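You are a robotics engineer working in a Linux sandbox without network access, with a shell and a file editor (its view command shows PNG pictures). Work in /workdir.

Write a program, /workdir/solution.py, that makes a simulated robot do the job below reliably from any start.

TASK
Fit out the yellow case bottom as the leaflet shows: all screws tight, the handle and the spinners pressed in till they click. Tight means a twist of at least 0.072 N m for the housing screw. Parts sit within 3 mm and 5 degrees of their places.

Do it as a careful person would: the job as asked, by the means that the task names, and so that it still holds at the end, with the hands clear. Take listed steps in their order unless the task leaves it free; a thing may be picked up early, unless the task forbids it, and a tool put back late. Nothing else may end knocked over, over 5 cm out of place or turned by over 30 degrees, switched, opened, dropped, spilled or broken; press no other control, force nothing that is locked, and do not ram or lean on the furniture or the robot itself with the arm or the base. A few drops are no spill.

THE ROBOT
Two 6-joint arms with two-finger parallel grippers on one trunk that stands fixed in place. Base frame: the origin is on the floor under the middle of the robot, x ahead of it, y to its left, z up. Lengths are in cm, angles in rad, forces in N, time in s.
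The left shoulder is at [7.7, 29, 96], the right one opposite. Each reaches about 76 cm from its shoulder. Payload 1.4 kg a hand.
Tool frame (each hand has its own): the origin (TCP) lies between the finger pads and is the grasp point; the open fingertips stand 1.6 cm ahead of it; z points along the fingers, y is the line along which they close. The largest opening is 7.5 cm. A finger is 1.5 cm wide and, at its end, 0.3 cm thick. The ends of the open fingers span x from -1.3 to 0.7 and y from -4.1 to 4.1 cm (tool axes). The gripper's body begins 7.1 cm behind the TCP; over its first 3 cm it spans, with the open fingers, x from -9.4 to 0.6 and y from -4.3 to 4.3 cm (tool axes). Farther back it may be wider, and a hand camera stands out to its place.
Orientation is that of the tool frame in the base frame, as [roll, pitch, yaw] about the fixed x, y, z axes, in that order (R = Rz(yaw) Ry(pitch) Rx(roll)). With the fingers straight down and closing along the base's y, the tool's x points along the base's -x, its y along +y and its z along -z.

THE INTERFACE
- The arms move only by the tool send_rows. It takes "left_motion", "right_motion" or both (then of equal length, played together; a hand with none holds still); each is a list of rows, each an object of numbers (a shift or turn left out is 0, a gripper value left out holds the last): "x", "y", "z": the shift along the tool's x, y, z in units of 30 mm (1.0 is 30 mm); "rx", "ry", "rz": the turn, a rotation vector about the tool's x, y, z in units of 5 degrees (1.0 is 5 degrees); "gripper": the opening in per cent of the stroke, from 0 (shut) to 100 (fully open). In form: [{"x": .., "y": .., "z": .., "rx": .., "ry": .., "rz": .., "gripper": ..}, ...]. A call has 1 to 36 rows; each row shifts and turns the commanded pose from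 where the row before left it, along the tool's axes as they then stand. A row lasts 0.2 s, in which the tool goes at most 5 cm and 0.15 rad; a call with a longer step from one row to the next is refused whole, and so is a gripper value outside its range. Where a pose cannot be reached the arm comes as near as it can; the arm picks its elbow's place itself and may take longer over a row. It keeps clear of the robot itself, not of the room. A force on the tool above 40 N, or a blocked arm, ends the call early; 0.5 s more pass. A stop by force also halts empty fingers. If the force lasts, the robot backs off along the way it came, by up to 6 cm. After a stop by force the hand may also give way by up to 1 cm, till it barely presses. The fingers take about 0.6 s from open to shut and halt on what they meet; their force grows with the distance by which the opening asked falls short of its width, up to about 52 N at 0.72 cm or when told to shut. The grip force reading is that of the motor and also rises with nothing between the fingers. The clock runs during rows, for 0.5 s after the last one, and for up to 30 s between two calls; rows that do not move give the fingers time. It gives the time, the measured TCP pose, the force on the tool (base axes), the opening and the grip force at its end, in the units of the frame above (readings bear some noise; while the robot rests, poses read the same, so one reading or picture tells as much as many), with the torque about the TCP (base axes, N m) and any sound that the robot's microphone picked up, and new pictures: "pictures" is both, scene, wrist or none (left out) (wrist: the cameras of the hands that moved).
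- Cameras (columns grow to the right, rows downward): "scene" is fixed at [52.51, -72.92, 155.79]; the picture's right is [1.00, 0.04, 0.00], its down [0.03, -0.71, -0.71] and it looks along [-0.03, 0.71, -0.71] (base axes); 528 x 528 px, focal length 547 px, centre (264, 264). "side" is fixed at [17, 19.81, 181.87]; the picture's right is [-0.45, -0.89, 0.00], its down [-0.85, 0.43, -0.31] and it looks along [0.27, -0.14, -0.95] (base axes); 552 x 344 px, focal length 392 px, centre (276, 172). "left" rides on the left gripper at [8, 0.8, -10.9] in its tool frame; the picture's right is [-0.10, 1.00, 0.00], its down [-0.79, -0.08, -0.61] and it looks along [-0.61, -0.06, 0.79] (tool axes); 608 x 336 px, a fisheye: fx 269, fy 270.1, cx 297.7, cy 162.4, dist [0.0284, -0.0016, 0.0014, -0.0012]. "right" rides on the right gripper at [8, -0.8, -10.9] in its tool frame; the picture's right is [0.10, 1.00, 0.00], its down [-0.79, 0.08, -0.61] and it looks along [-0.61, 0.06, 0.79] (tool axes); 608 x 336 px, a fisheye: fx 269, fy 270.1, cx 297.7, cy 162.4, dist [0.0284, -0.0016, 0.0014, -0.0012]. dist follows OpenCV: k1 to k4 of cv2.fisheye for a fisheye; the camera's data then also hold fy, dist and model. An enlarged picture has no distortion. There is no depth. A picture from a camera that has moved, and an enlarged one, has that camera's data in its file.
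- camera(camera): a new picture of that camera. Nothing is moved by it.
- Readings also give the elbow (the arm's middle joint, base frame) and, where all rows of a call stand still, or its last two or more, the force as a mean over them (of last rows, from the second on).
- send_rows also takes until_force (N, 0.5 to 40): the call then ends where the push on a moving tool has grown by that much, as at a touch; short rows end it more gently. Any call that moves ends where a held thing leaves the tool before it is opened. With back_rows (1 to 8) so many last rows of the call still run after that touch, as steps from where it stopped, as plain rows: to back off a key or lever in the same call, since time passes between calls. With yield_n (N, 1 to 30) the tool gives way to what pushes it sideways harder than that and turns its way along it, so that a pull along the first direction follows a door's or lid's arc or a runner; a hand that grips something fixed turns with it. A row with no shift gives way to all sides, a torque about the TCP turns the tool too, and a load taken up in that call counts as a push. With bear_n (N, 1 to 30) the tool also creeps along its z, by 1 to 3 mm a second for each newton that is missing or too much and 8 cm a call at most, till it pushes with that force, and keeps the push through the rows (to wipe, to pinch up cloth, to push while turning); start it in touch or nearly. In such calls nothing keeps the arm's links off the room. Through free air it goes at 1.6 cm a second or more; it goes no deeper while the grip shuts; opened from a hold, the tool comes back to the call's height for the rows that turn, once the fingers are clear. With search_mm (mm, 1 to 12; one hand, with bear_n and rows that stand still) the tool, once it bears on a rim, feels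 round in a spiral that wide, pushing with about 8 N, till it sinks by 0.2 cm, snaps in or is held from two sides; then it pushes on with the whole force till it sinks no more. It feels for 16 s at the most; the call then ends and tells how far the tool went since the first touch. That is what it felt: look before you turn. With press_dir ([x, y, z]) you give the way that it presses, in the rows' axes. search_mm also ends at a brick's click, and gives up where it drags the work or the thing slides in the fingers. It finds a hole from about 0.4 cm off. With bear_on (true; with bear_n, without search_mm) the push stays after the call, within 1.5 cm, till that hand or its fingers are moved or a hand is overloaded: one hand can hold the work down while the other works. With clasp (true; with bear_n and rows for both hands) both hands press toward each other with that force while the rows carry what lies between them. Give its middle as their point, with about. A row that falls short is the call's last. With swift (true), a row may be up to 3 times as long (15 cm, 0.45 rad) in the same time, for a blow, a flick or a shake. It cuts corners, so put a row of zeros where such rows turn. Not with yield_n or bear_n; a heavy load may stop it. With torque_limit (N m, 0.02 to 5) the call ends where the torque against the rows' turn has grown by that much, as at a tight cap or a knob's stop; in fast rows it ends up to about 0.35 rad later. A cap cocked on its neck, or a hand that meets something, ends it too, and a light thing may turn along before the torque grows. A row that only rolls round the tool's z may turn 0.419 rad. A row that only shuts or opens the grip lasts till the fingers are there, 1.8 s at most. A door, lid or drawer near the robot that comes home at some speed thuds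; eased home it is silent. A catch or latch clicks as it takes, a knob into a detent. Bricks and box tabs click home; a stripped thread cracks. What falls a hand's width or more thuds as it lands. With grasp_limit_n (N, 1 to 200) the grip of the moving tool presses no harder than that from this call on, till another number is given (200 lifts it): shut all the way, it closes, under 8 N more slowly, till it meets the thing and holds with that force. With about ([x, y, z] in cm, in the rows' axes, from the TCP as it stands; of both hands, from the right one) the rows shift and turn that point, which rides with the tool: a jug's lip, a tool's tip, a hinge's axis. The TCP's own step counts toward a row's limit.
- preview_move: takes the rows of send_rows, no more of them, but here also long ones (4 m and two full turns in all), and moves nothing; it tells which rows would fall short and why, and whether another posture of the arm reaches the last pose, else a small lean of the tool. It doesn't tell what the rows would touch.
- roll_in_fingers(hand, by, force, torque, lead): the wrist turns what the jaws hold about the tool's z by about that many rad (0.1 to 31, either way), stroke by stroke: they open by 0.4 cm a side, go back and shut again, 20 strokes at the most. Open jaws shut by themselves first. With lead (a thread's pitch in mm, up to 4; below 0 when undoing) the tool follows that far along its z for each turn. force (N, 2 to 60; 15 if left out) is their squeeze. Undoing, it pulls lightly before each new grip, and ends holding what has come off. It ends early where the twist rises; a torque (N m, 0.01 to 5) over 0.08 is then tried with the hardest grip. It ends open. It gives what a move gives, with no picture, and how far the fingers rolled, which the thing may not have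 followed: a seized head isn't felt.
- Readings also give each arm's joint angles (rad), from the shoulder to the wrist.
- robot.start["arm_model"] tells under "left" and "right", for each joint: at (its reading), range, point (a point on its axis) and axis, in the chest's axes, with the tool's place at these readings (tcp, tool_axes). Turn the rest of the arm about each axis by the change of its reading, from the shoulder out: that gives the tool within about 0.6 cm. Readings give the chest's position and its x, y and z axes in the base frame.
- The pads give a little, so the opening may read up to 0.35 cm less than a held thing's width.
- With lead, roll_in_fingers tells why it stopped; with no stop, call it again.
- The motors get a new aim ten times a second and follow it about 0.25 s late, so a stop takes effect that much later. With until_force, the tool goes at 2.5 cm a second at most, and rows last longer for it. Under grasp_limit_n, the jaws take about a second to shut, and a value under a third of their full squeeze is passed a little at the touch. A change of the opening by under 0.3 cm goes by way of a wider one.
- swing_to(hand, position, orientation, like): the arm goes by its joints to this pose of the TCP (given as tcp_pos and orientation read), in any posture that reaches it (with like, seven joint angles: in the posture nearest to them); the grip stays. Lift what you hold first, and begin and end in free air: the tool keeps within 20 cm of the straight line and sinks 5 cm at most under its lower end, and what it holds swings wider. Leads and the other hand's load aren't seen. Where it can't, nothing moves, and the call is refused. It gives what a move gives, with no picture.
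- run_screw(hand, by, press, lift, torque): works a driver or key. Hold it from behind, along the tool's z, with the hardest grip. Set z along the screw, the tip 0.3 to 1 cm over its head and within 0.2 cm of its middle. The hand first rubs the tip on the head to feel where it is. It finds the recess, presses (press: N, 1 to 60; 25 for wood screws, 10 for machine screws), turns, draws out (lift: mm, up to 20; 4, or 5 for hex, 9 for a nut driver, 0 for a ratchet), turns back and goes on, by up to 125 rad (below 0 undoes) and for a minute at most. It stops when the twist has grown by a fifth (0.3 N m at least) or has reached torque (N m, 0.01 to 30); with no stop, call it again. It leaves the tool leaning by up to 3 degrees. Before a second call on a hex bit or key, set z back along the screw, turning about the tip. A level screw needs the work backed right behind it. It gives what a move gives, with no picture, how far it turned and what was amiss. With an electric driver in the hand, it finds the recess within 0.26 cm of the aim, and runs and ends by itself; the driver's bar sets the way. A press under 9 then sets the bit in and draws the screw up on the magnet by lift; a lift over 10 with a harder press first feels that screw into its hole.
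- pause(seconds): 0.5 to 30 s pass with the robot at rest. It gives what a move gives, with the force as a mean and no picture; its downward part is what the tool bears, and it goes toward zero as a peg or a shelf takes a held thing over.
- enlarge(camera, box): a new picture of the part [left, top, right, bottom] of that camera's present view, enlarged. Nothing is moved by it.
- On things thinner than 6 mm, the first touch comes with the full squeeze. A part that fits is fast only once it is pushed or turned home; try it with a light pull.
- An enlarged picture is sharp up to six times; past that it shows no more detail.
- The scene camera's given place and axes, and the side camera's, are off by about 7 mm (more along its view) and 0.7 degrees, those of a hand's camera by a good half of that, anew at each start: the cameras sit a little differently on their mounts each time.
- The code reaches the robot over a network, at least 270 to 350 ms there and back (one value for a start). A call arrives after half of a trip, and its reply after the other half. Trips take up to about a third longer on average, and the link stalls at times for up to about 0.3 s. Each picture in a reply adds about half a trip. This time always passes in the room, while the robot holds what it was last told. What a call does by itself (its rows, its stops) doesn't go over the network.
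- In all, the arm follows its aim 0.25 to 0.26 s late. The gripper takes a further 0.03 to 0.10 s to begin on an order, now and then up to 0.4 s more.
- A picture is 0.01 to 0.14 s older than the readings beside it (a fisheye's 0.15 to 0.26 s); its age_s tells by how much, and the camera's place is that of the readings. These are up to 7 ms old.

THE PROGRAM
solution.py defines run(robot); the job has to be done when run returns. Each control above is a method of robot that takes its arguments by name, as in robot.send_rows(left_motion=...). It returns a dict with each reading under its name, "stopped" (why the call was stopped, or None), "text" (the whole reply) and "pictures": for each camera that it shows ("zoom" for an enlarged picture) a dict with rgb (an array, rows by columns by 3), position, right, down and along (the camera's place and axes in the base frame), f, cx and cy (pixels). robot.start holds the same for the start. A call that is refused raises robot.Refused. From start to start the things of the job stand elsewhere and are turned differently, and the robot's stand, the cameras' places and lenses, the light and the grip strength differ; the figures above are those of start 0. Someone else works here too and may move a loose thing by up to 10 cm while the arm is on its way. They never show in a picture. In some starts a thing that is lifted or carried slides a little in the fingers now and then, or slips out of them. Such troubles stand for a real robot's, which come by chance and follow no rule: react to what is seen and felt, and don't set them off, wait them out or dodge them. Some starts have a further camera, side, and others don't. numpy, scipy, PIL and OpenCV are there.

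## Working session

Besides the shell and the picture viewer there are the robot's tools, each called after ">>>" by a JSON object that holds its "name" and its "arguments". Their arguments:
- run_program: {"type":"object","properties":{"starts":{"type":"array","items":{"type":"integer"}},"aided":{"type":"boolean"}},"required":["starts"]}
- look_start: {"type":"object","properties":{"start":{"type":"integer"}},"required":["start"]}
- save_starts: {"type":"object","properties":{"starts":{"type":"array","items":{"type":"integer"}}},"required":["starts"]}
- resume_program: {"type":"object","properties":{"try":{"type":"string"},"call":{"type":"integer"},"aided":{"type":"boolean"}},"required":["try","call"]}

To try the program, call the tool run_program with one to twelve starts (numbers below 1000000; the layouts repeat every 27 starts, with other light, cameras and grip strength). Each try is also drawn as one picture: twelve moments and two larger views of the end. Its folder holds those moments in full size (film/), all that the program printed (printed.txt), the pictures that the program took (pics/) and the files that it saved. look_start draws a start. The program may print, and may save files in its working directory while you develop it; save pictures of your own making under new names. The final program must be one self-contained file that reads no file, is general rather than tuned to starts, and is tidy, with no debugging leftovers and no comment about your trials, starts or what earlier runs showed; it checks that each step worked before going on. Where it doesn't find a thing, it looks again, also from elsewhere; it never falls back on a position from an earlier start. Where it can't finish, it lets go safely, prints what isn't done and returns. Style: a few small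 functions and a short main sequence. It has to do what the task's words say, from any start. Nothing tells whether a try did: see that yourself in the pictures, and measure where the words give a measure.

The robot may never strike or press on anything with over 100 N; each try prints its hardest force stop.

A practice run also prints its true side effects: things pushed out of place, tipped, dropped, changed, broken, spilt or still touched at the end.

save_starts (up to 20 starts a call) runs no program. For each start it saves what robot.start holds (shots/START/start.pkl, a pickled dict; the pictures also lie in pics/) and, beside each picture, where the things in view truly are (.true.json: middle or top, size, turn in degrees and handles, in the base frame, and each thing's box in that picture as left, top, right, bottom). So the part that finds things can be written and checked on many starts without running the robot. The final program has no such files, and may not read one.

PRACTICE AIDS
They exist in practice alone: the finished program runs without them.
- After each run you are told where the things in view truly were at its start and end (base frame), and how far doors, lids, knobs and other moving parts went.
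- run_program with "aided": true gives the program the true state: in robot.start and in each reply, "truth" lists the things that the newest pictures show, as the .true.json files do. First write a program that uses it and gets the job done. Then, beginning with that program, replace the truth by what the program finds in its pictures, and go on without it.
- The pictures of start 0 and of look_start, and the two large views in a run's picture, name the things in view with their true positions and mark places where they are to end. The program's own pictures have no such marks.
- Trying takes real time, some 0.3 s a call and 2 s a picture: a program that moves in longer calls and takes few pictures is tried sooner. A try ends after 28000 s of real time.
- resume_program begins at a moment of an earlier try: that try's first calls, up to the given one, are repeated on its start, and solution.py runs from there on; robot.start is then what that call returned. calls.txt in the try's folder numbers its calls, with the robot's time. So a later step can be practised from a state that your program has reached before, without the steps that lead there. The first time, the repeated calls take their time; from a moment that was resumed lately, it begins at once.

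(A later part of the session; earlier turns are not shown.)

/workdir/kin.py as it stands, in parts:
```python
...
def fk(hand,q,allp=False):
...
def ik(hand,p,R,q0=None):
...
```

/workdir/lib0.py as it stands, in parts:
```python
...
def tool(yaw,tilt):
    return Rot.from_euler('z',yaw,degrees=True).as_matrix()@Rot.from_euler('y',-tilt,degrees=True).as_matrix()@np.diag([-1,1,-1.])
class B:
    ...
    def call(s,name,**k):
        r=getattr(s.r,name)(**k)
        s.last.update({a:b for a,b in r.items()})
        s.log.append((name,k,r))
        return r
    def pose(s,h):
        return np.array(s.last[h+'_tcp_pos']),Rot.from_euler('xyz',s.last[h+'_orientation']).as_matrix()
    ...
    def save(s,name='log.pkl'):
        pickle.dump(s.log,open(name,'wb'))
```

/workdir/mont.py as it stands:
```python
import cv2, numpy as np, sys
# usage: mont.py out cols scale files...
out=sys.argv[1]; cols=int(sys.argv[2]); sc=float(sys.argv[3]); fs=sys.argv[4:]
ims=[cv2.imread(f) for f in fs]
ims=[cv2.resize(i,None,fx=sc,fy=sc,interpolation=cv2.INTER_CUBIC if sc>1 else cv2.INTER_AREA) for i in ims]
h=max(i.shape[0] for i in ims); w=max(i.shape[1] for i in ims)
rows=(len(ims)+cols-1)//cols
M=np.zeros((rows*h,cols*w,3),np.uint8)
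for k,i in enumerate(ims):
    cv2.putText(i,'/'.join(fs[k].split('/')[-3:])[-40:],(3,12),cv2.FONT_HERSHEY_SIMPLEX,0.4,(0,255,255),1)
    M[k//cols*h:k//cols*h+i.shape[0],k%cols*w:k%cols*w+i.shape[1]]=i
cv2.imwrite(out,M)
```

```bash
cd /workdir; P=runs/004_start0/pics; python3 mont.py /tmp/a.png 2 1.3 $P/{064_left,065_zoom,066_left,067_zoom,070_left,071_zoom,072_left,073_zoom}.png;  python3 mont.py /tmp/b.png 2 1.3 $P/{072_scene,075_scene,075_right,076_zoom}.png; cat $P/065_zoom.json $P/064_left.json
```

```text
{"position": [37.0, 31.22, 102.84], "right": [0.0961, 0.9954, -0.0016], "down": [0.7942, -0.0758, 0.6029], "along": [0.6001, -0.0592, -0.7977], "f": 746.5, "cx": 296.1, "cy": 404.4, "age_s": 0.167}{"position": [37.0, 31.22, 102.84], "right": [0.0961, 0.9954, -0.0016], "down": [0.7943, -0.0758, 0.6029], "along": [0.6, -0.0592, -0.7978], "f": 269.0, "cx": 297.7, "cy": 162.4, "fy": 270.1, "dist": [0.0284, -0.0016, 0.0014, -0.0012], "model": "fisheye", "age_s": 0.161}
```

View /tmp/a.png

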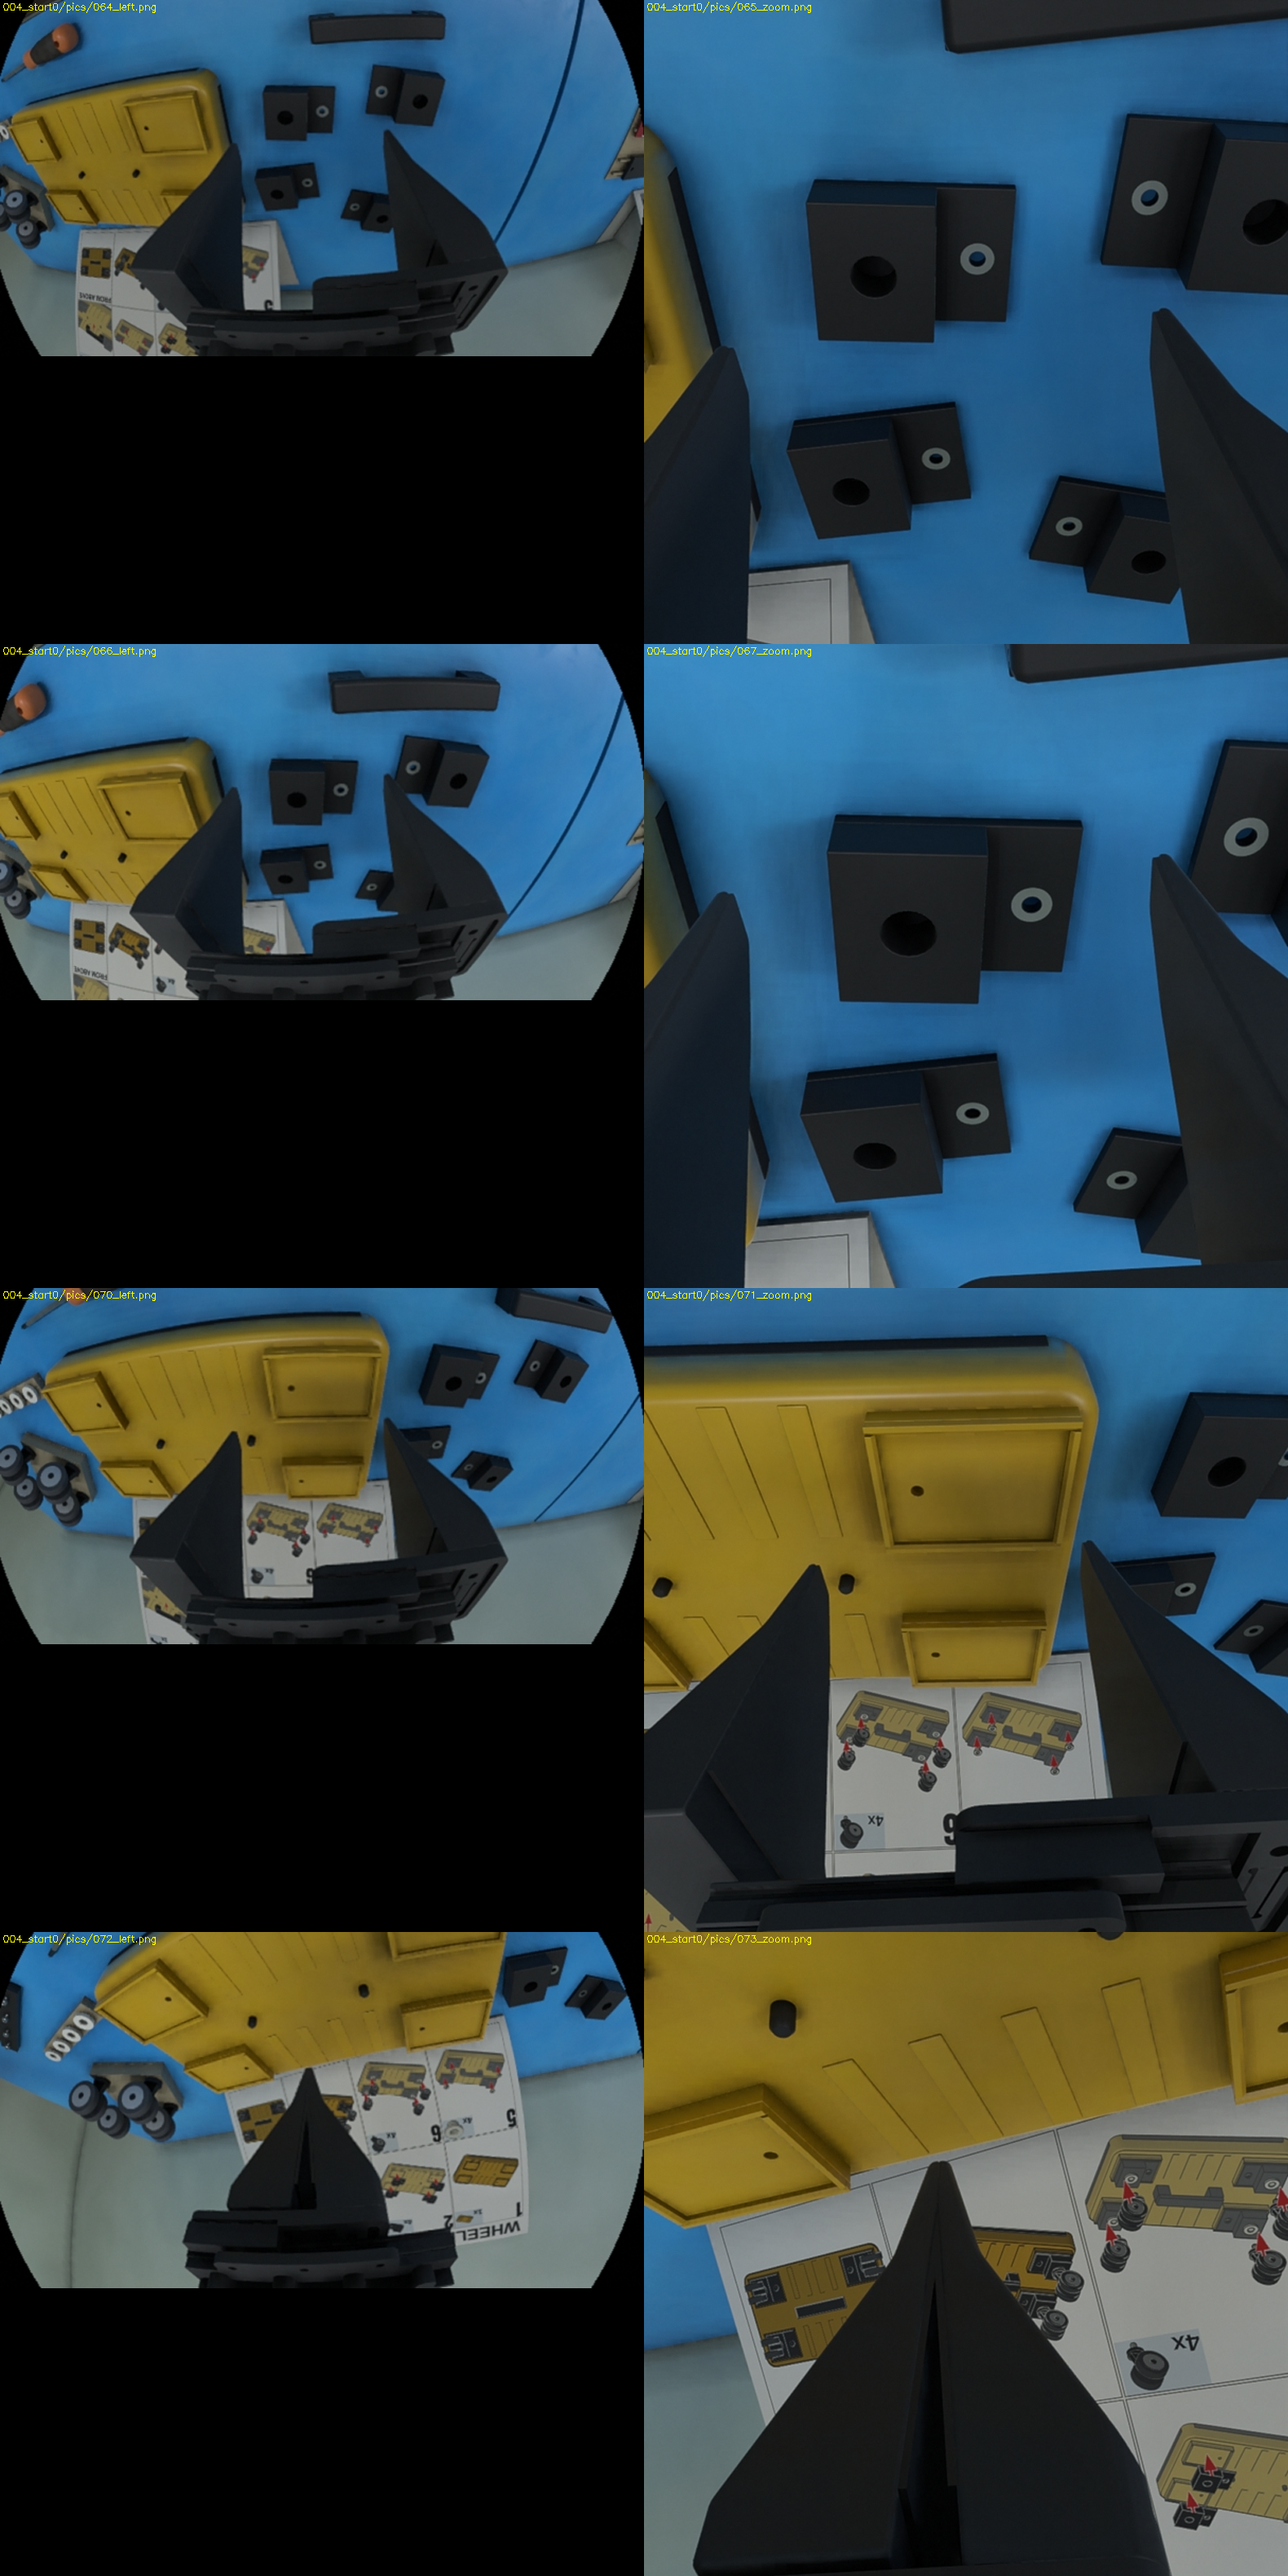

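View /tmp/b.png

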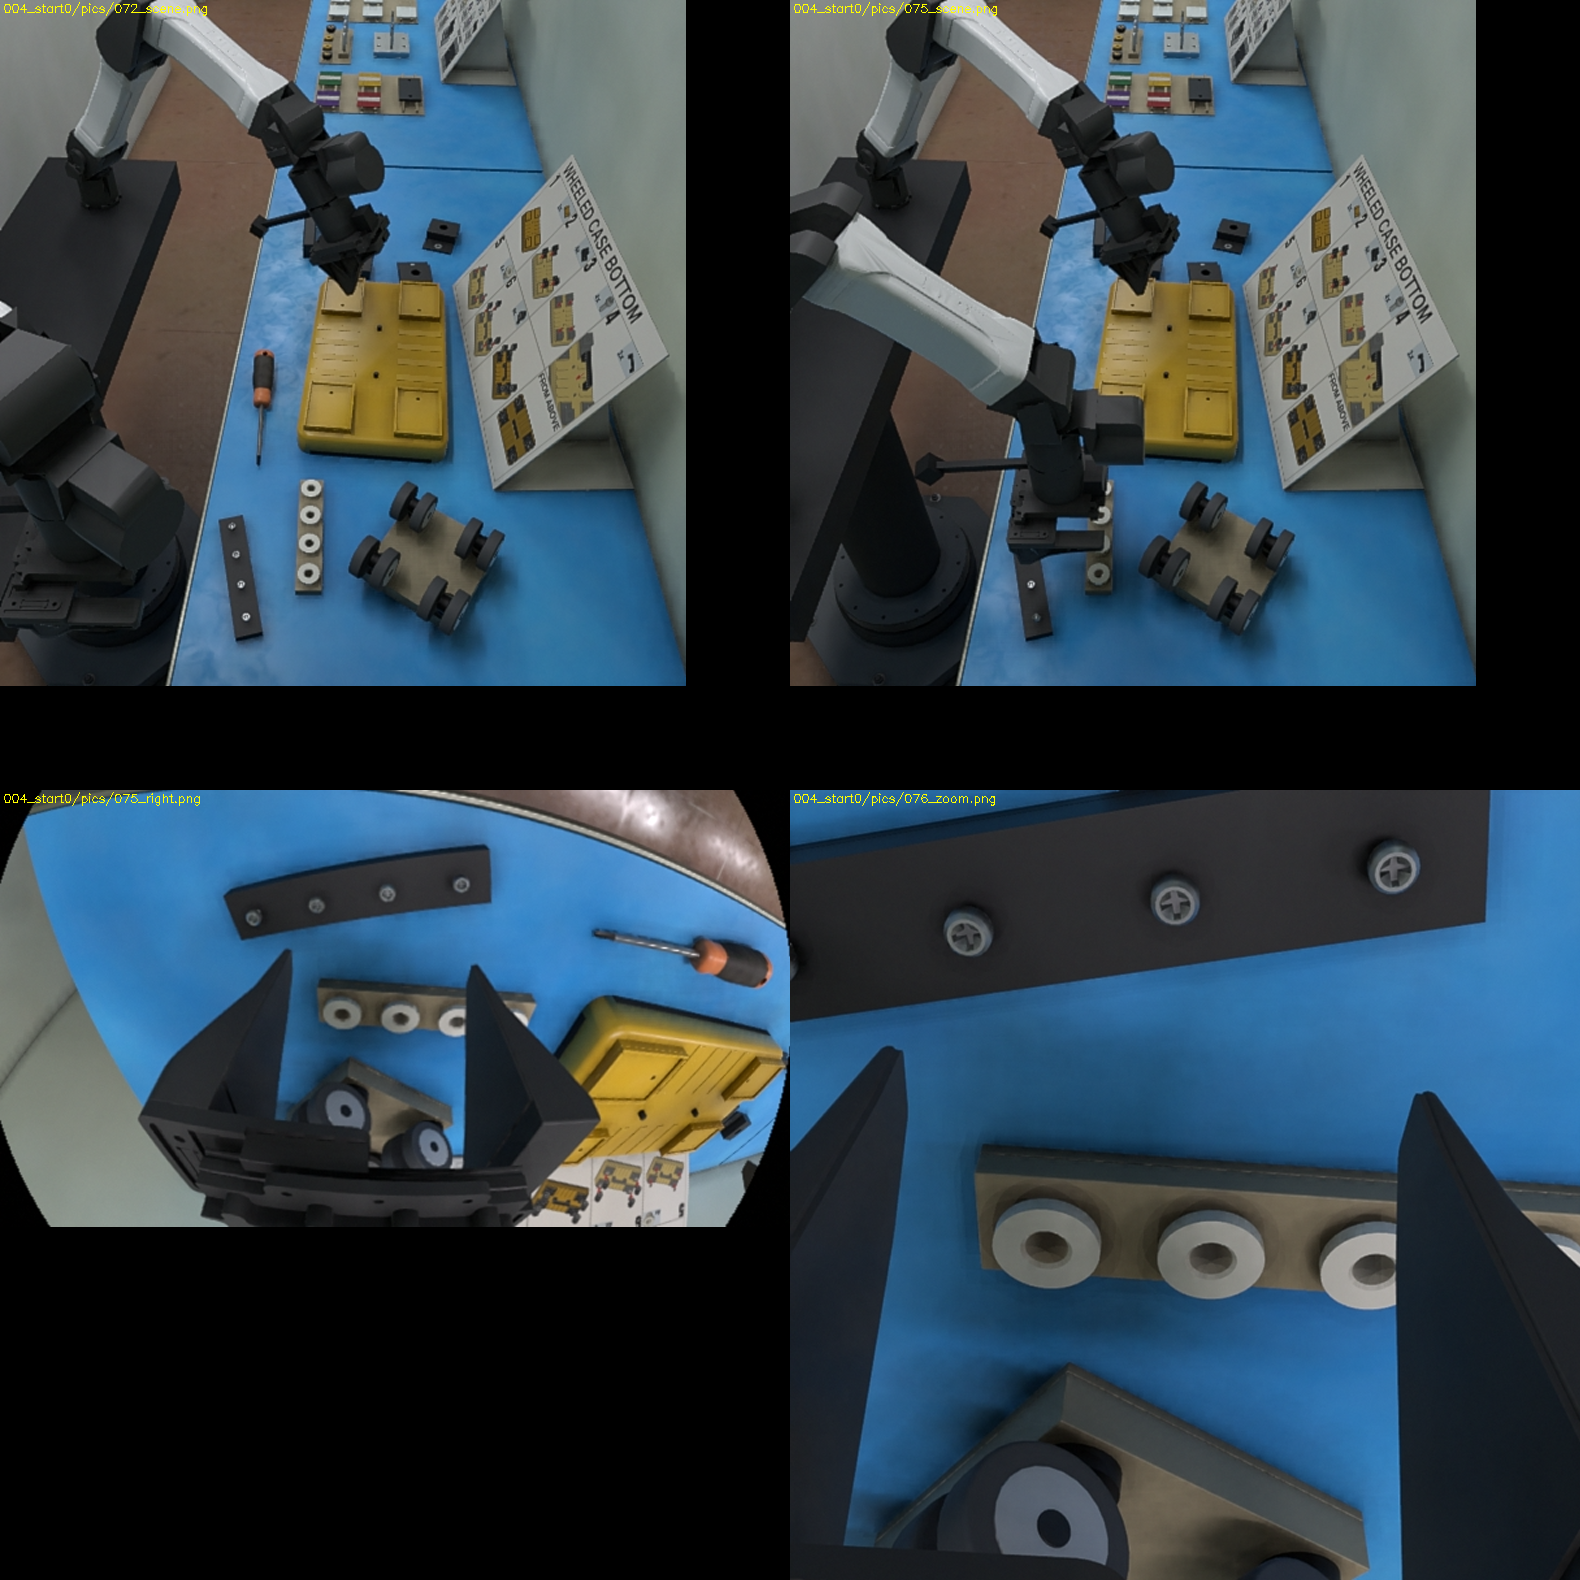

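```bash
cd /workdir
cat > e2.py <<'EOF'
def run(robot):
    b=B(robot); t0=time.time()
    rng=np.random.default_rng(0)
    for h,sg in (('left',1),('right',-1)):
        b.call('swing_to',hand=h,position=[30,sg*45,100],orientation=[np.pi,0,np.pi])
        print(b.pose(h)[0])
    for box in ([220,200,360,360],[235,205,300,270],[290,205,355,270],[225,280,295,350],[285,280,355,350],[260,235,330,305]):
        b.call('enlarge',camera='scene',box=box)
    for box in ([195,90,345,215],[200,135,280,210],[260,95,340,170],[120,140,220,260],[330,40,440,170]):
        b.call('enlarge',camera='side',box=box)
    cmd={h:(np.array([30,sg*45,100.]),tool(0,0)) for h,sg in (('left',1),('right',-1))}
    def go(h,p,R,**k):
        rows=b.rows(h,p,R,4,0.13,None,*cmd[h]); cmd[h]=(np.array(p,float),R)
        r=b.call('send_rows',**{h+'_motion':rows+[{},{}]},**k); r['cmd']=cmd[h]; r['hand']=h
        P,RR=b.pose(h)
        print(h,np.array(p,float),'err',P-p,np.degrees(Rot.from_matrix(RR@R.T).as_rotvec()),r[h+'_contact_force'],r['stopped'])
    for h,sg in (('left',1),('right',-1)):
        for i in range(22):
            while True:
                p=np.array([rng.uniform(36,58),sg*rng.uniform(-5,25),rng.uniform(86,93)])
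                d=np.hypot(p[0]-6,p[1]-sg*30)
                tmin=max(-10,(d-44)*2.3)
                if tmin<35: break
            tilt=rng.uniform(tmin,min(38,tmin+15))
            az=np.degrees(np.arctan2(p[1]-sg*30,p[0]-6))
            yaw=az+rng.uniform(-25,25)*(1 if tilt>15 else 2)
            go(h,p,tool(yaw,tilt),pictures='wrist')
            if i%4==0: b.call('enlarge',camera=h,box=[170,0,430,200])
        go(h,[30,sg*45,100],tool(0,0))
    print('time',time.time()-t0)
    b.save()
EOF
cat lib0.py e2.py > solution.py
```

```text
(no output)
```

>>> {"name": "run_program", "arguments": {"starts": [0]}}

```text
start 0: the program ran to its end; ended at 140 s after 71 calls; force stops 0; side effects: none; picture: runs/005_start0/film.png
truly, at the start (base frame, cm): case bottom middle [54.6, 3.3, 76.6], turned -92.0 degrees; swivel bush middle [46.1, -20.1, 75.2], turned -87.0 degrees; swivel bush middle [46.3, -24.1, 75.2], turned -87.0 degrees; wheel housing middle [50.6, 28.9, 75.1], turned -95.0 degrees; wheel housing middle [49.1, 40.1, 75.1], turned 83.0 degrees; swivel bush middle [46.5, -28.1, 75.2], turned -87.0 degrees; wheel housing middle [61.0, 26.5, 75.1], turned -86.0 degrees; swivel bush middle [46.8, -32.1, 75.2], turned -87.0 degrees; wheel housing middle [66.4, 37.5, 75.1], turned 74.0 degrees; housing screw middle [36.6, -26.3, 75.2], turned -73.0 degrees; twin spinner middle [59.4, -24.4, 78.3], turned -121.0 degrees; housing screw middle [37.7, -30.1, 75.2], turned -73.0 degrees; twin spinner middle [54.7, -32.1, 78.3], turned -121.0 degrees; housing screw middle [38.9, -33.9, 75.2], turned -73.0 degrees; twin spinner middle [67.1, -29.1, 78.3], turned -121.0 degrees; housing screw middle [40.0, -37.8, 75.2], turned -73.0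 degrees
truly, at the end (base frame, cm): case bottom middle [54.6, 3.3, 76.6], turned -92.0 degrees; swivel bush middle [46.1, -20.1, 75.2], turned -87.0 degrees; swivel bush middle [46.3, -24.1, 75.2], turned -87.0 degrees; wheel housing middle [50.6, 28.9, 75.1], turned -95.0 degrees; wheel housing middle [49.1, 40.1, 75.1], turned 83.0 degrees; swivel bush middle [46.5, -28.1, 75.2], turned -87.0 degrees; wheel housing middle [61.0, 26.5, 75.1], turned -86.0 degrees; swivel bush middle [46.8, -32.1, 75.2], turned -87.0 degrees; wheel housing middle [66.4, 37.5, 75.1], turned 74.0 degrees; housing screw middle [36.6, -26.3, 75.2], turned -73.0 degrees; twin spinner middle [59.4, -24.4, 78.3], turned -121.0 degrees; housing screw middle [37.7, -30.1, 75.2], turned -73.0 degrees; twin spinner middle [54.7, -32.1, 78.3], turned -121.0 degrees; housing screw middle [38.9, -33.9, 75.2], turned -73.0 degrees; twin spinner middle [67.1, -29.1, 78.3], turned -121.0 degrees; housing screw middle [40.0, -37.8, 75.2], turned -73.0 degrees
.07  0.23 -0.81] [0.14 0.84 0.67] [2.9, -0.4, 0.6] None
left [56.32  2.98 89.77] err [-0.06  0.14  0.2 ] [-0.39  0.16 -0.62] [-1.9, 1.8, -1.5] None
left [36.89 16.96 90.3 ] err [ 0.27 -0.25 -0.54] [ 0.2   0.05 -0.19] [1.6, 0.2, 0.2] None
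left [ 30.  45. 100.] err [ 0.09  0.25 -0.54] [0.09 0.17 0.09] [-0.7, -0.6, -1.4] None
right [ 36.35 -17.74  89.59] err [-0.29 -0.05  0.17] [0.39 0.44 0.23] [-1.5, -0.6, -0.3] None
right [54.51  3.   88.41] err [ 0.11 -0.53  0.59] [ 0.1  -0.49 -0.8 ] [-1.8, -1.2, -0.3] None
right [48.37 -2.77 87.69] err [ 0.13 -0.02 -0.71] [-0.19  0.61  0.21] [1.3, 0.9, -1.2] None
right [38.74 -3.65 90.1 ] err [ 0.14 -0.32  0.25] [ 0.17 -0.71 -0.65] [-0.9, -2.1, 0.3] None
right [48.33 -3.65 88.89] err [-0.26  0.17 -0.78] [-0.65  0.68  0.85] [1.5, 2.4, -0.4] None
right [57.1  -6.08 89.87] err [-0.1   0.2   0.48] [-0.33 -0.59 -0.16] [-2.1, -0.6, -1.1] None
right [39.2  -7.2  92.37] err [0.09 0.08 0.32] [ 0.92 -0.5  -0.48] [-0.2, -1.3, 0.1] None
right [ 45.14 -19.89  86.07] err [-0.09  0.05 -0.54] [-0.38  0.71  0.79] [1.9, 0.2, -0.2] None
right [50.36 -3.22 90.92] err [-0.32 -0.35 -1.03] [-0.25  1.52 -0.52] [0.2, 0.6, -0.2] None
right [45.46 -9.67 92.84] err [ 0.01 -0.1  -0.63] [-0.43  0.38  0.17] [-0.3, 0.0, -0.6] None
right [ 41.94 -20.89  92.17] err [ 0.29 -0.06 -0.51] [-0.49 -0.03 -0.32] [1.7, 0.5, -0.4] None
right [57.89 -4.48 87.28] err [-0.12 -0.42  0.31] [-0.07  0.11 -0.56] [-2.2, 0.0, 0.8] None
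right [ 50.69 -23.75  92.48] err [-0.22  0.26 -0.81] [0.3  1.18 0.03] [-0.3, 0.2, -0.7] None
right [41.44  0.76 90.69] err [-0.31  0.14  0.44] [ 0.65 -0.3   0.56] [-2.4, -2.5, 0.0] None
right [ 44.7  -22.31  89.93] err [ 0.07 -0.16  0.22] [-0.55 -0.61  0.64] [-2.5, -0.1, -0.5] None
right [ 47.57 -10.7   86.62] err [-0.08 -0.31 -0.63] [-0.77  0.8  -0.58] [1.5, -0.6, 0.0] None
right [ 36.14 -18.18  92.85] err [ 0.3   0.1  -0.28] [-0.02 -0.06  0.84] [1.5, 1.0, 0.4] None
right [ 40.13 -15.18  87.37] err [-0.34 -0.28  0.1 ] [ 0.12  0.4  -0.68] [-1.7, -1.8, 0.3] None
right [52.37 -0.32 88.72] err [ 0.04 -0.42  0.44] [ 0.   -0.42 -1.  ] [-2.1, -1.5, 0.9] None
right [37.93 -6.85 92.11] err [ 0.01  0.08 -0.59] [ 0.17  0.76 -0.66] [1.1, 0.3, -0.7] None
right [ 52.85 -22.46  86.89] err [-0.24  0.33  0.38] [ 0.43 -0.23  0.81] [-0.2, 0.4, -0.6] None
right [ 55.11 -14.02  89.48] err [-0.14 -0.4  -0.23] [-0.55  0.42 -0.71] [-2.0, -0.6, -0.8] None
right [ 30. -45. 100.] err [ 0.05  0.35 -0.39] [ 0.89  0.8  -0.04] [0.2, 0.2, -1.2] None
time 197.26656579971313
```

```bash
cd /workdir; cat > t2.py <<'EOF'
import pickle,numpy as np
from kin import *
np.set_printoptions(precision=3,suppress=True,linewidth=200)
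log=pickle.load(open('runs/005_start0/log.pkl','rb'))
prev={}
for name,k,r in log:
    if 'cmd' in r:
        h=r['hand']; q=np.array(r[h+'_joint angles'])
        P,R=fk(h,q); Rm=Rot.from_euler('xyz',r[h+'_orientation']).as_matrix()
        qc,e=ik(h,*r['cmd'],q)
        qm,e2=ik(h,np.array(r[h+'_tcp_pos']),Rm,q)
        d=np.sign(qc-prev.get(h,qc)).astype(int); prev[h]=qc
        ix=[0,1,3,4,5,6]
        print(h[0],'fkerr',(P-r[h+'_tcp_pos']).round(2),'qerr(mrad)',((qm-qc)*1000)[ix].round(0),d[ix],round(e,2))
EOF
python3 t2.py | sed -n '1,14p;24,38p'; ls runs/005_start0/pics/*.png | head -20
```

```text
l fkerr [-0.01 -0.02  0.03] qerr(mrad) [ -4.   1. -19.   9. -12.  -4.] [0 0 0 0 0 0] 0.0
l fkerr [-0.01 -0.06  0.01] qerr(mrad) [ 0. 22. -5.  4. -9. -7.] [-1 -1  1 -1  1  1] 0.0
l fkerr [-0.04  0.07  0.  ] qerr(mrad) [ -4.  20. -16.  -3.   6.  11.] [ 1 -1  1  1 -1 -1] 0.0
l fkerr [ 0.01  0.01 -0.02] qerr(mrad) [ -5.   7. -19.   5.   6.  -7.] [ 1  1 -1  1 -1  1] 0.0
l fkerr [ 0.01  0.01 -0.02] qerr(mrad) [  2.  27. -24.  15.  -9.  -9.] [-1 -1  1 -1  1  1] 0.0
l fkerr [-0.01 -0.01  0.01] qerr(mrad) [  1. -11.   8.  -5.   1.   4.] [-1  1 -1  1 -1 -1] 0.0
l fkerr [-0.02 -0.01 -0.  ] qerr(mrad) [-5. 11. -7.  6. -7. -5.] [ 1 -1  1 -1  1  1] 0.0
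l fkerr [ 0.   -0.02  0.01] qerr(mrad) [ -4. -11.  13.   3.  11.  10.] [ 1  1 -1 -1 -1 -1] 0.0
l fkerr [0.05 0.02 0.04] qerr(mrad) [-8. 10. -0. -3.  7. -5.] [ 1 -1 -1  1 -1  1] 0.0
l fkerr [ 0.03 -0.03 -0.01] qerr(mrad) [  5.  21. -17.  12.   9.  -3.] [-1 -1  1 -1 -1  1] 0.0
l fkerr [ 0.01 -0.    0.04] qerr(mrad) [  2. -10.   2.   1.  -7.  13.] [ 1  1 -1 -1  1 -1] 0.0
l fkerr [-0.04 -0.03 -0.03] qerr(mrad) [-1. -9.  4. -1. 11.  8.] [ 1  1 -1 -1 -1 -1] 0.0
l fkerr [ 0.03 -0.01  0.01] qerr(mrad) [  6. -12.  12.  -9.  -4.  -8.] [-1  1 -1 -1  1  1] 0.0
l fkerr [-0.04 -0.05  0.04] qerr(mrad) [-6. 20. -9.  9.  1.  3.] [ 1 -1  1 -1 -1 -1] 0.0
r fkerr [-0.04 -0.01  0.01] qerr(mrad) [-3. -7.  4.  8. -9. -6.] [0 0 0 0 0 0] 0.0
r fkerr [-0.    0.03  0.01] qerr(mrad) [ -7. -27.  30. -12.   6.   4.] [ 1  1 -1 -1 -1 -1] 0.0
r fkerr [-0.01 -0.01 -0.03] qerr(mrad) [-3. 20. -8. -2. -6. -5.] [ 1 -1  1 -1  1  1] 0.0
r fkerr [0.02 0.03 0.04] qerr(mrad) [ -6. -18.  19. -13.   6.   5.] [ 1  1 -1  1 -1 -1] 0.0
r fkerr [-0.03 -0.03 -0.06] qerr(mrad) [ 6. 16.  0.  0. -0. -9.] [-1 -1  1 -1 -1  1] 0.0
r fkerr [ 0.   -0.02 -0.  ] qerr(mrad) [  8. -11.   2.   1.  14.   4.] [-1  1 -1 -1 -1 -1] 0.0
r fkerr [ 0.02 -0.03 -0.  ] qerr(mrad) [ -3. -12.   4.  -8.  -8.   4.] [ 1 -1 -1  1  1 -1] 0.01
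r fkerr [0.01 0.03 0.03] qerr(mrad) [ 4. 18. -7.  3.  5. -9.] [-1 -1  1 -1 -1  1] 0.0
r fkerr [ 0.01 -0.01  0.09] qerr(mrad) [-6. 11. 15.  1. -8.  9.] [ 1 -1 -1 -1  1 -1] 0.0
r fkerr [-0.01 -0.03  0.01] qerr(mrad) [ -1.   9.  10. -10.   3.  -4.] [-1  1 -1  1 -1  1] 0.0
r fkerr [-0.01 -0.02  0.01] qerr(mrad) [ -0.  15.  -4. -10.   8.   6.] [-1 -1  1  1 -1 -1] 0.0
r fkerr [-0.03  0.06  0.02] qerr(mrad) [ -5. -15.  14.   3.   3.   4.] [ 1  1 -1 -1 -1 -1] 0.0
r fkerr [ 0.    0.05 -0.02] qerr(mrad) [ 3. 14.  8. -3. -8.  4.] [-1 -1  1  1  1 -1] 0.0
r fkerr [ 0.01 -0.    0.01] qerr(mrad) [  5. -21.  18.  -9.  -6.  -4.] [ 1  1  1 -1  1  1] 0.0
r fkerr [ 0.   -0.03 -0.02] qerr(mrad) [  1.  -8.   2.  -3.  11. -10.] [-1 -1  1  1 -1  1] 0.0
runs/005_start0/pics/000_left.png
runs/005_start0/pics/000_right.png
runs/005_start0/pics/000_scene.png
runs/005_start0/pics/000_side.png
runs/005_start0/pics/003_zoom.png
runs/005_start0/pics/004_zoom.png
runs/005_start0/pics/005_zoom.png
runs/005_start0/pics/006_zoom.png
runs/005_start0/pics/007_zoom.png
runs/005_start0/pics/008_zoom.png
runs/005_start0/pics/010_zoom.png
runs/005_start0/pics/011_zoom.png
runs/005_start0/pics/012_zoom.png
runs/005_start0/pics/013_zoom.png
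runs/005_start0/pics/014_zoom.png
runs/005_start0/pics/015_left.png
runs/005_start0/pics/017_zoom.png
runs/005_start0/pics/018_left.png
runs/005_start0/pics/019_left.png
runs/005_start0/pics/020_left.png
```

```bash
cd /workdir; cat > t3.py <<'EOF'
import pickle,numpy as np
from kin import *
np.set_printoptions(precision=3,suppress=True,linewidth=200)
log=pickle.load(open('runs/005_start0/log.pkl','rb'))
ix=[0,1,3,4,5,6]
def jac(h,q):
    P,R=fk(h,q); J=[]
    for i in ix:
        d=q.copy(); d[i]+=1e-5; P2,R2=fk(h,d)
        J.append(np.r_[(P2-P)/100,Rot.from_matrix(R2@R.T).as_rotvec()]/1e-5)
    return np.array(J).T
for hh in('left','right'):
  T=[];E=[]
  for name,k,r in log:
    if 'cmd' in r and r['hand']==hh:
        h=r['hand']; q=np.array(r[h+'_joint angles']); Rm=Rot.from_euler('xyz',r[h+'_orientation']).as_matrix()
        qc,e=ik(h,*r['cmd'],q); qm,e2=ik(h,np.array(r[h+'_tcp_pos']),Rm,q)
        F=r.get(h+'_mean force',r[h+'_contact_force'])
        T.append(jac(h,qm).T@np.r_[F,r[h+'_ft_torque']]); E.append((qm-qc)[ix])
  T=np.array(T);E=np.array(E)
  for j in range(6):
    A=np.c_[E[:,j],np.ones(len(E))]; c=np.linalg.lstsq(A,T[:,j],rcond=None)[0]; print(hh,j,c,np.std(T[:,j]-A@c),np.std(T[:,j]))
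EOF
python3 t3.py;  P=runs/005_start0/pics; python3 mont.py /tmp/a.png 3 1.1 $P/{003,004,005,006,007,008,010,011,012}_zoom.png
```

```text
left 0 [4.711 0.017] 0.11651188373356275 0.11829205272481656
left 1 [-25.105   0.319] 0.2346142861062227 0.40633615003393453
left 2 [33.73   0.238] 0.7034247953688525 0.7992199075466285
left 3 [-6.952  0.098] 0.6492207567931237 0.6515804680763774
left 4 [ 1.378 -0.001] 0.04545869304326481 0.04663951130968471
left 5 [3.315 0.01 ] 0.059598106250008824 0.06402037533074403
right 0 [ 7.622 -0.019] 0.09283689964384545 0.09937987877084506
right 1 [-9.567  0.113] 0.15344074029410984 0.21264252602488587
right 2 [35.501 -0.122] 0.42069127019371755 0.560709892679756
right 3 [-7.022  0.07 ] 0.45331999688199326 0.45519157205227456
right 4 [1.412 0.006] 0.043820467394453125 0.04511585570676904
right 5 [ 3.026 -0.   ] 0.044008940658148456 0.048581303444282097
```

View /tmp/a.png

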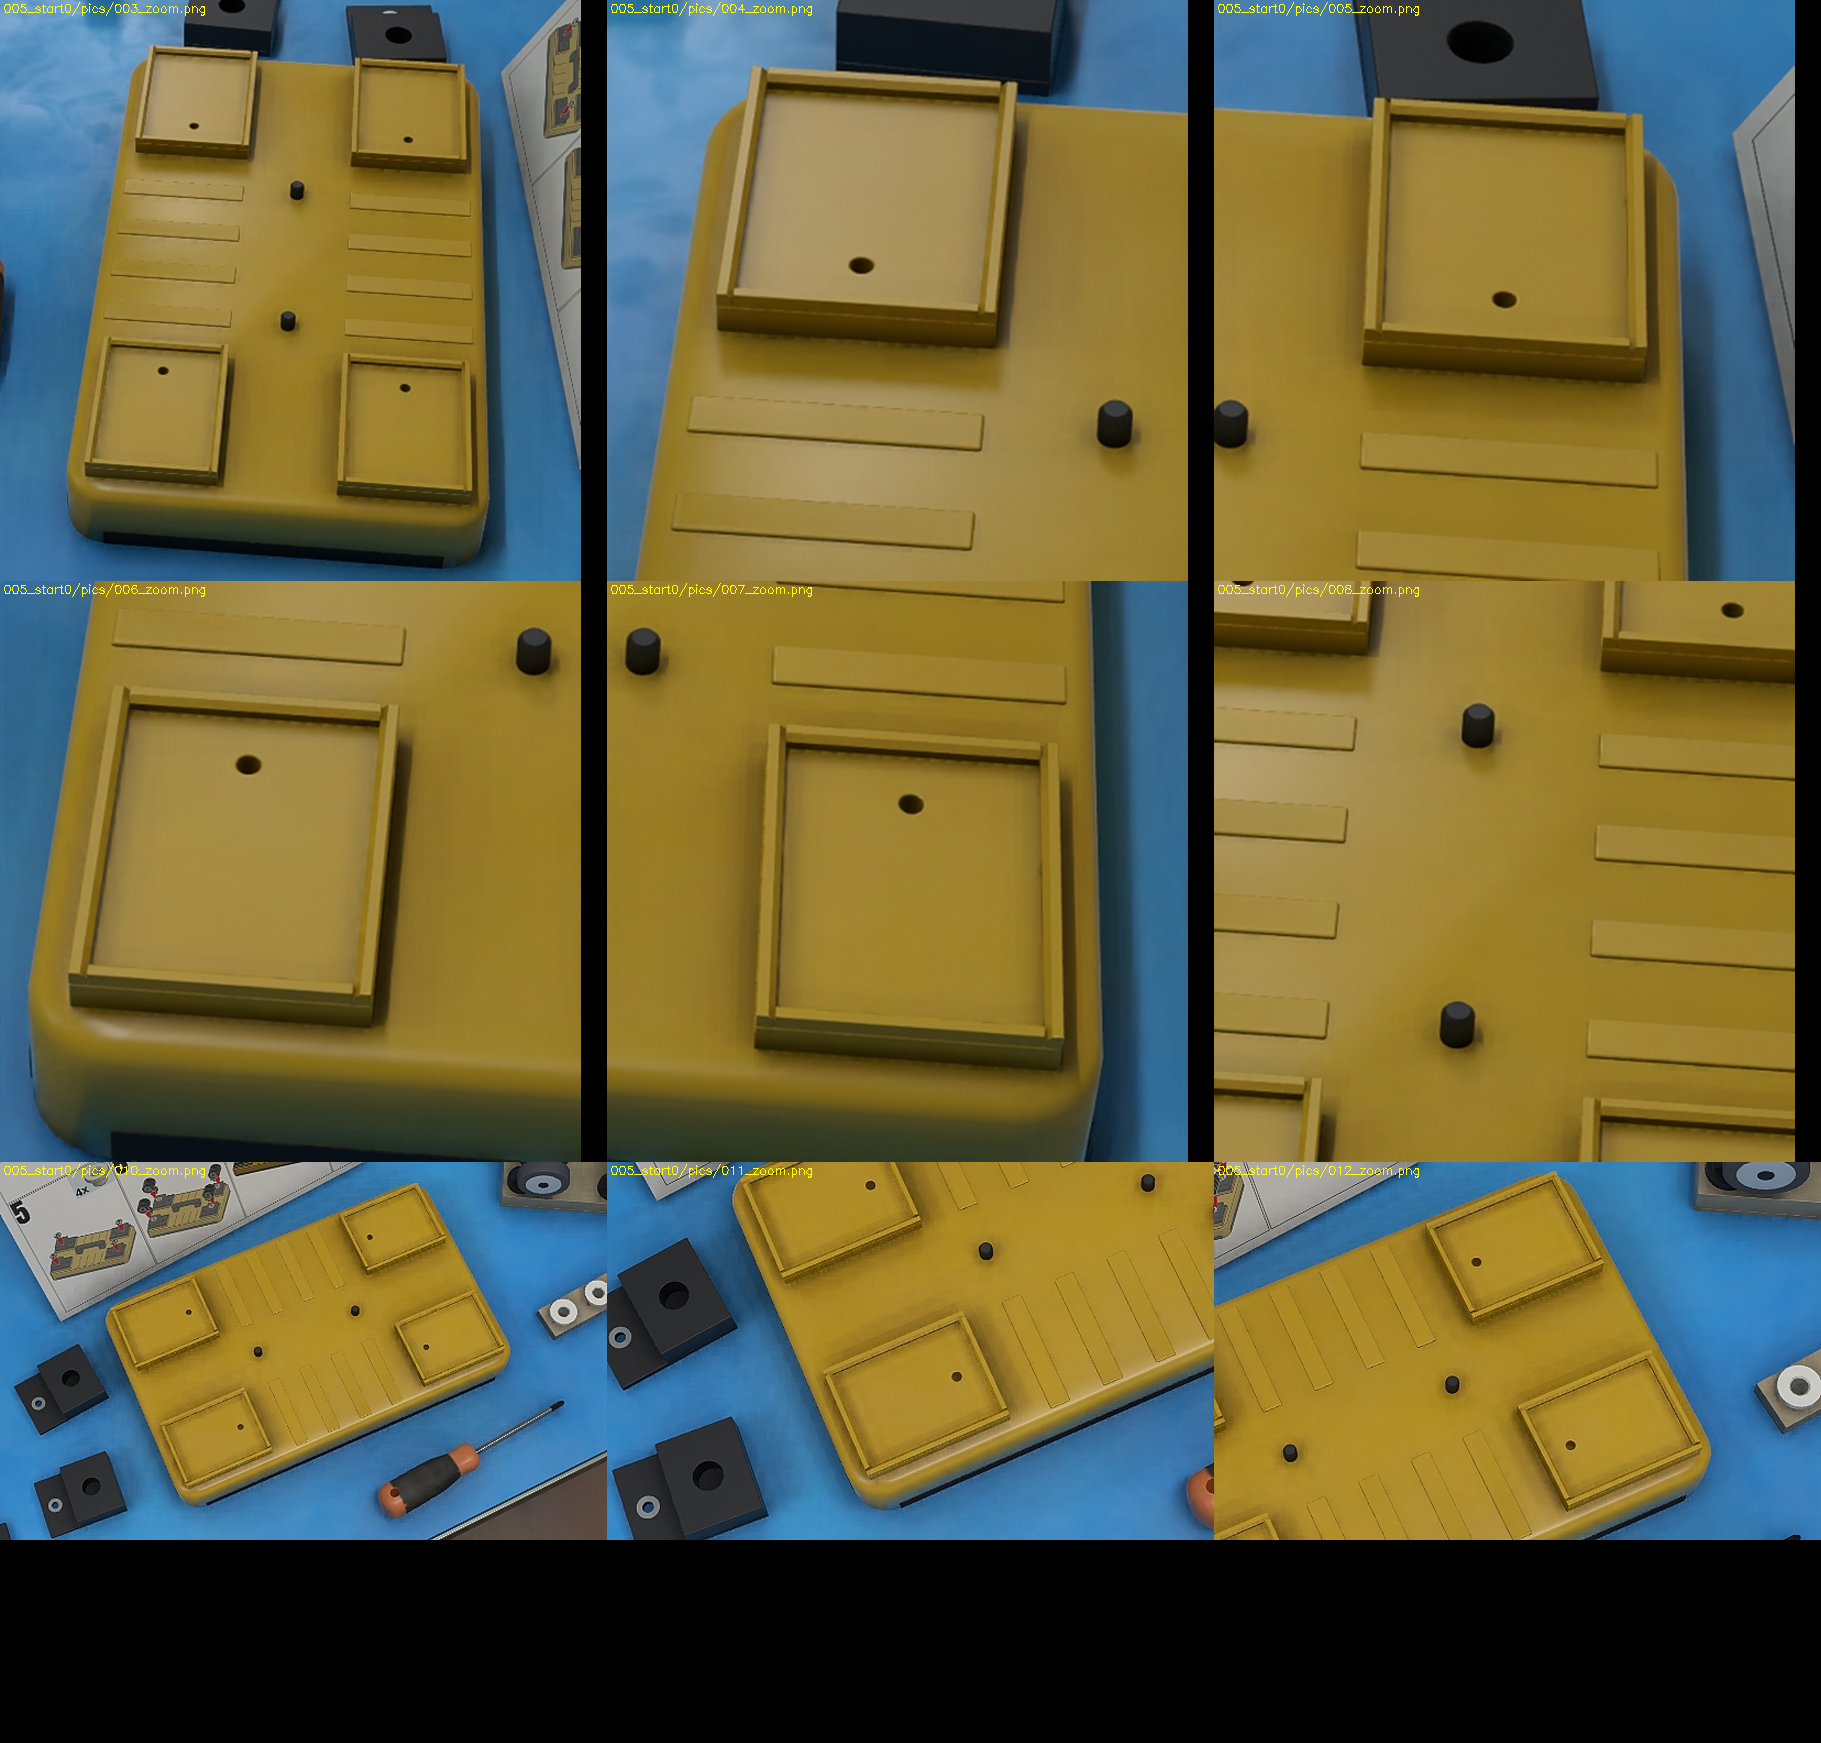

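```bash
cd /workdir; cat > ba1.py <<'EOF'
import json,numpy as np,cv2
from scipy.optimize import least_squares
from scipy.spatial.transform import Rotation as Rot
np.set_printoptions(precision=3,suppress=True,linewidth=200)
P='runs/005_start0/pics/'
def cam(n):
    c=json.load(open(P+n+'_zoom.json')); return c
off={'003':(0,0),'004':(607,0),'005':(1214,0),'006':(0,581),'007':(607,581),'008':(1214,581),'010':(0,1162),'011':(607,1162),'012':(1214,1162)}
# case frame: X toward base -y, Y toward base +x.
names=dict(hx=9.5,hy=6.2,hz=4.6,px=4.5,pz=5.2,xi=7.8,xo=16.3,yi=2.9,yo=9.5,rz=5.2,dz=4.0)
def pts(g):
    o=[]
    H=lambda sx,sy:(sx*g['hx'],sy*g['hy'],g['hz'])
    C=lambda sx,sy,a,b,z='rz':(sx*g['x'+a],sy*g['y'+b],g[z])
    G=lambda sx:(sx*g['px'],0,g['pz'])
    o+=[('004',(861,265),H(-1,-1)),('005',(1504,299),H(-1,1)),('006',(248,764),H(1,-1)),('007',(910,804),H(1,1)),('008',(1732,610),H(-1,1))]
    o+=[('004',(1115,408),G(-1)),('006',(534,636),G(1)),('008',(1478,711),G(-1)),('008',(1458,1010),G(1))]
    o+=[('004',(752,67),C(-1,-1,'o','o')),('004',(1017,83),C(-1,-1,'o','i')),('004',(717,294),C(-1,-1,'i','o')),('004',(998,311),C(-1,-1,'i','i')),('004',(717,329),C(-1,-1,'i','o','dz')),('004',(995,346),C(-1,-1,'i','i','dz'))]
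    o+=[('005',(1375,99),C(-1,1,'o','i')),('005',(1642,115),C(-1,1,'o','o')),('005',(1363,329),C(-1,1,'i','i')),('005',(1647,347),C(-1,1,'i','o')),('005',(1363,363),C(-1,1,'i','i','dz')),('005',(1643,381),C(-1,1,'i','o','dz'))]
    o+=[('006',(114,686),C(1,-1,'i','o')),('006',(398,705),C(1,-1,'i','i')),('006',(69,973),C(1,-1,'o','o')),('006',(373,993),C(1,-1,'o','i')),('006',(71,1005),C(1,-1,'o','o','dz')),('006',(371,1025),C(1,-1,'o','i','dz'))]
    o+=[('007',(770,724),C(1,1,'i','i')),('007',(1057,743),C(1,1,'i','o')),('007',(755,1016),C(1,1,'o','i')),('007',(1064,1038),C(1,1,'o','o')),('007',(755,1047),C(1,1,'o','i','dz')),('007',(1060,1068),C(1,1,'o','o','dz'))]
    o+=[('011',(870,1185),H(-1,1)),('011',(956,1377),H(-1,-1)),('012',(1476,1262),H(1,1)),('012',(1570,1445),H(1,-1)),('011',(986,1248),G(-1)),('012',(1452,1381),G(1))]
    o+=[('011',(825,1369),C(-1,-1,'o','i')),('011',(962,1311),C(-1,-1,'i','i')),('012',(1427,1223),C(1,1,'i','o')),('012',(1555,1174),C(1,1,'o','o')),('012',(1518,1405),C(1,-1,'i','i')),('012',(1652,1351),C(1,-1,'o','i'))]
    return o
Rc=Rot.from_euler('z',-92,degrees=True).as_matrix(); tc=np.array([54.6,3.3,74])
def res(x):
    g=dict(zip(names,x)); e=x[len(names):]; r=[]
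    for n,uv,X in pts(g):
        c=cam_[n]; k=0 if int(n)<10 else 6
        R=Rot.from_rotvec(e[k:k+3]).as_matrix()@np.array([c['right'],c['down'],c['along']]).T
        v=R.T@(Rc@np.array(X)+tc-c['position']-e[k+3:k+6])
        r+=list(c['f']*v[:2]/v[2]+[c['cx'],c['cy']]-(np.array(uv)+0.5-off[n])/1.1)
    return np.r_[r,e[0:3]/0.012,e[3:6]/.7,e[6:9]/0.012,e[9:12]/.7,(g['rz']-5.2)*30]
cam_={n:cam(n) for n in off}
s=least_squares(res,np.r_[list(names.values()),np.zeros(12)])
print({k:round(v,3) for k,v in zip(names,s.x)},s.x[len(names):],s.fun.std())
EOF
python3 ba1.py
```

```text
{'hx': np.float64(9.392), 'hy': np.float64(6.183), 'hz': np.float64(4.82), 'px': np.float64(4.99), 'pz': np.float64(4.92), 'xi': np.float64(7.654), 'xo': np.float64(15.912), 'yi': np.float64(2.936), 'yo': np.float64(9.431), 'rz': np.float64(5.199), 'dz': np.float64(4.113)} [-0.002 -0.01   0.012 -0.304  0.484  0.014  0.002 -0.001  0.007 -0.04   0.369  0.263] 0.803328528009519
```

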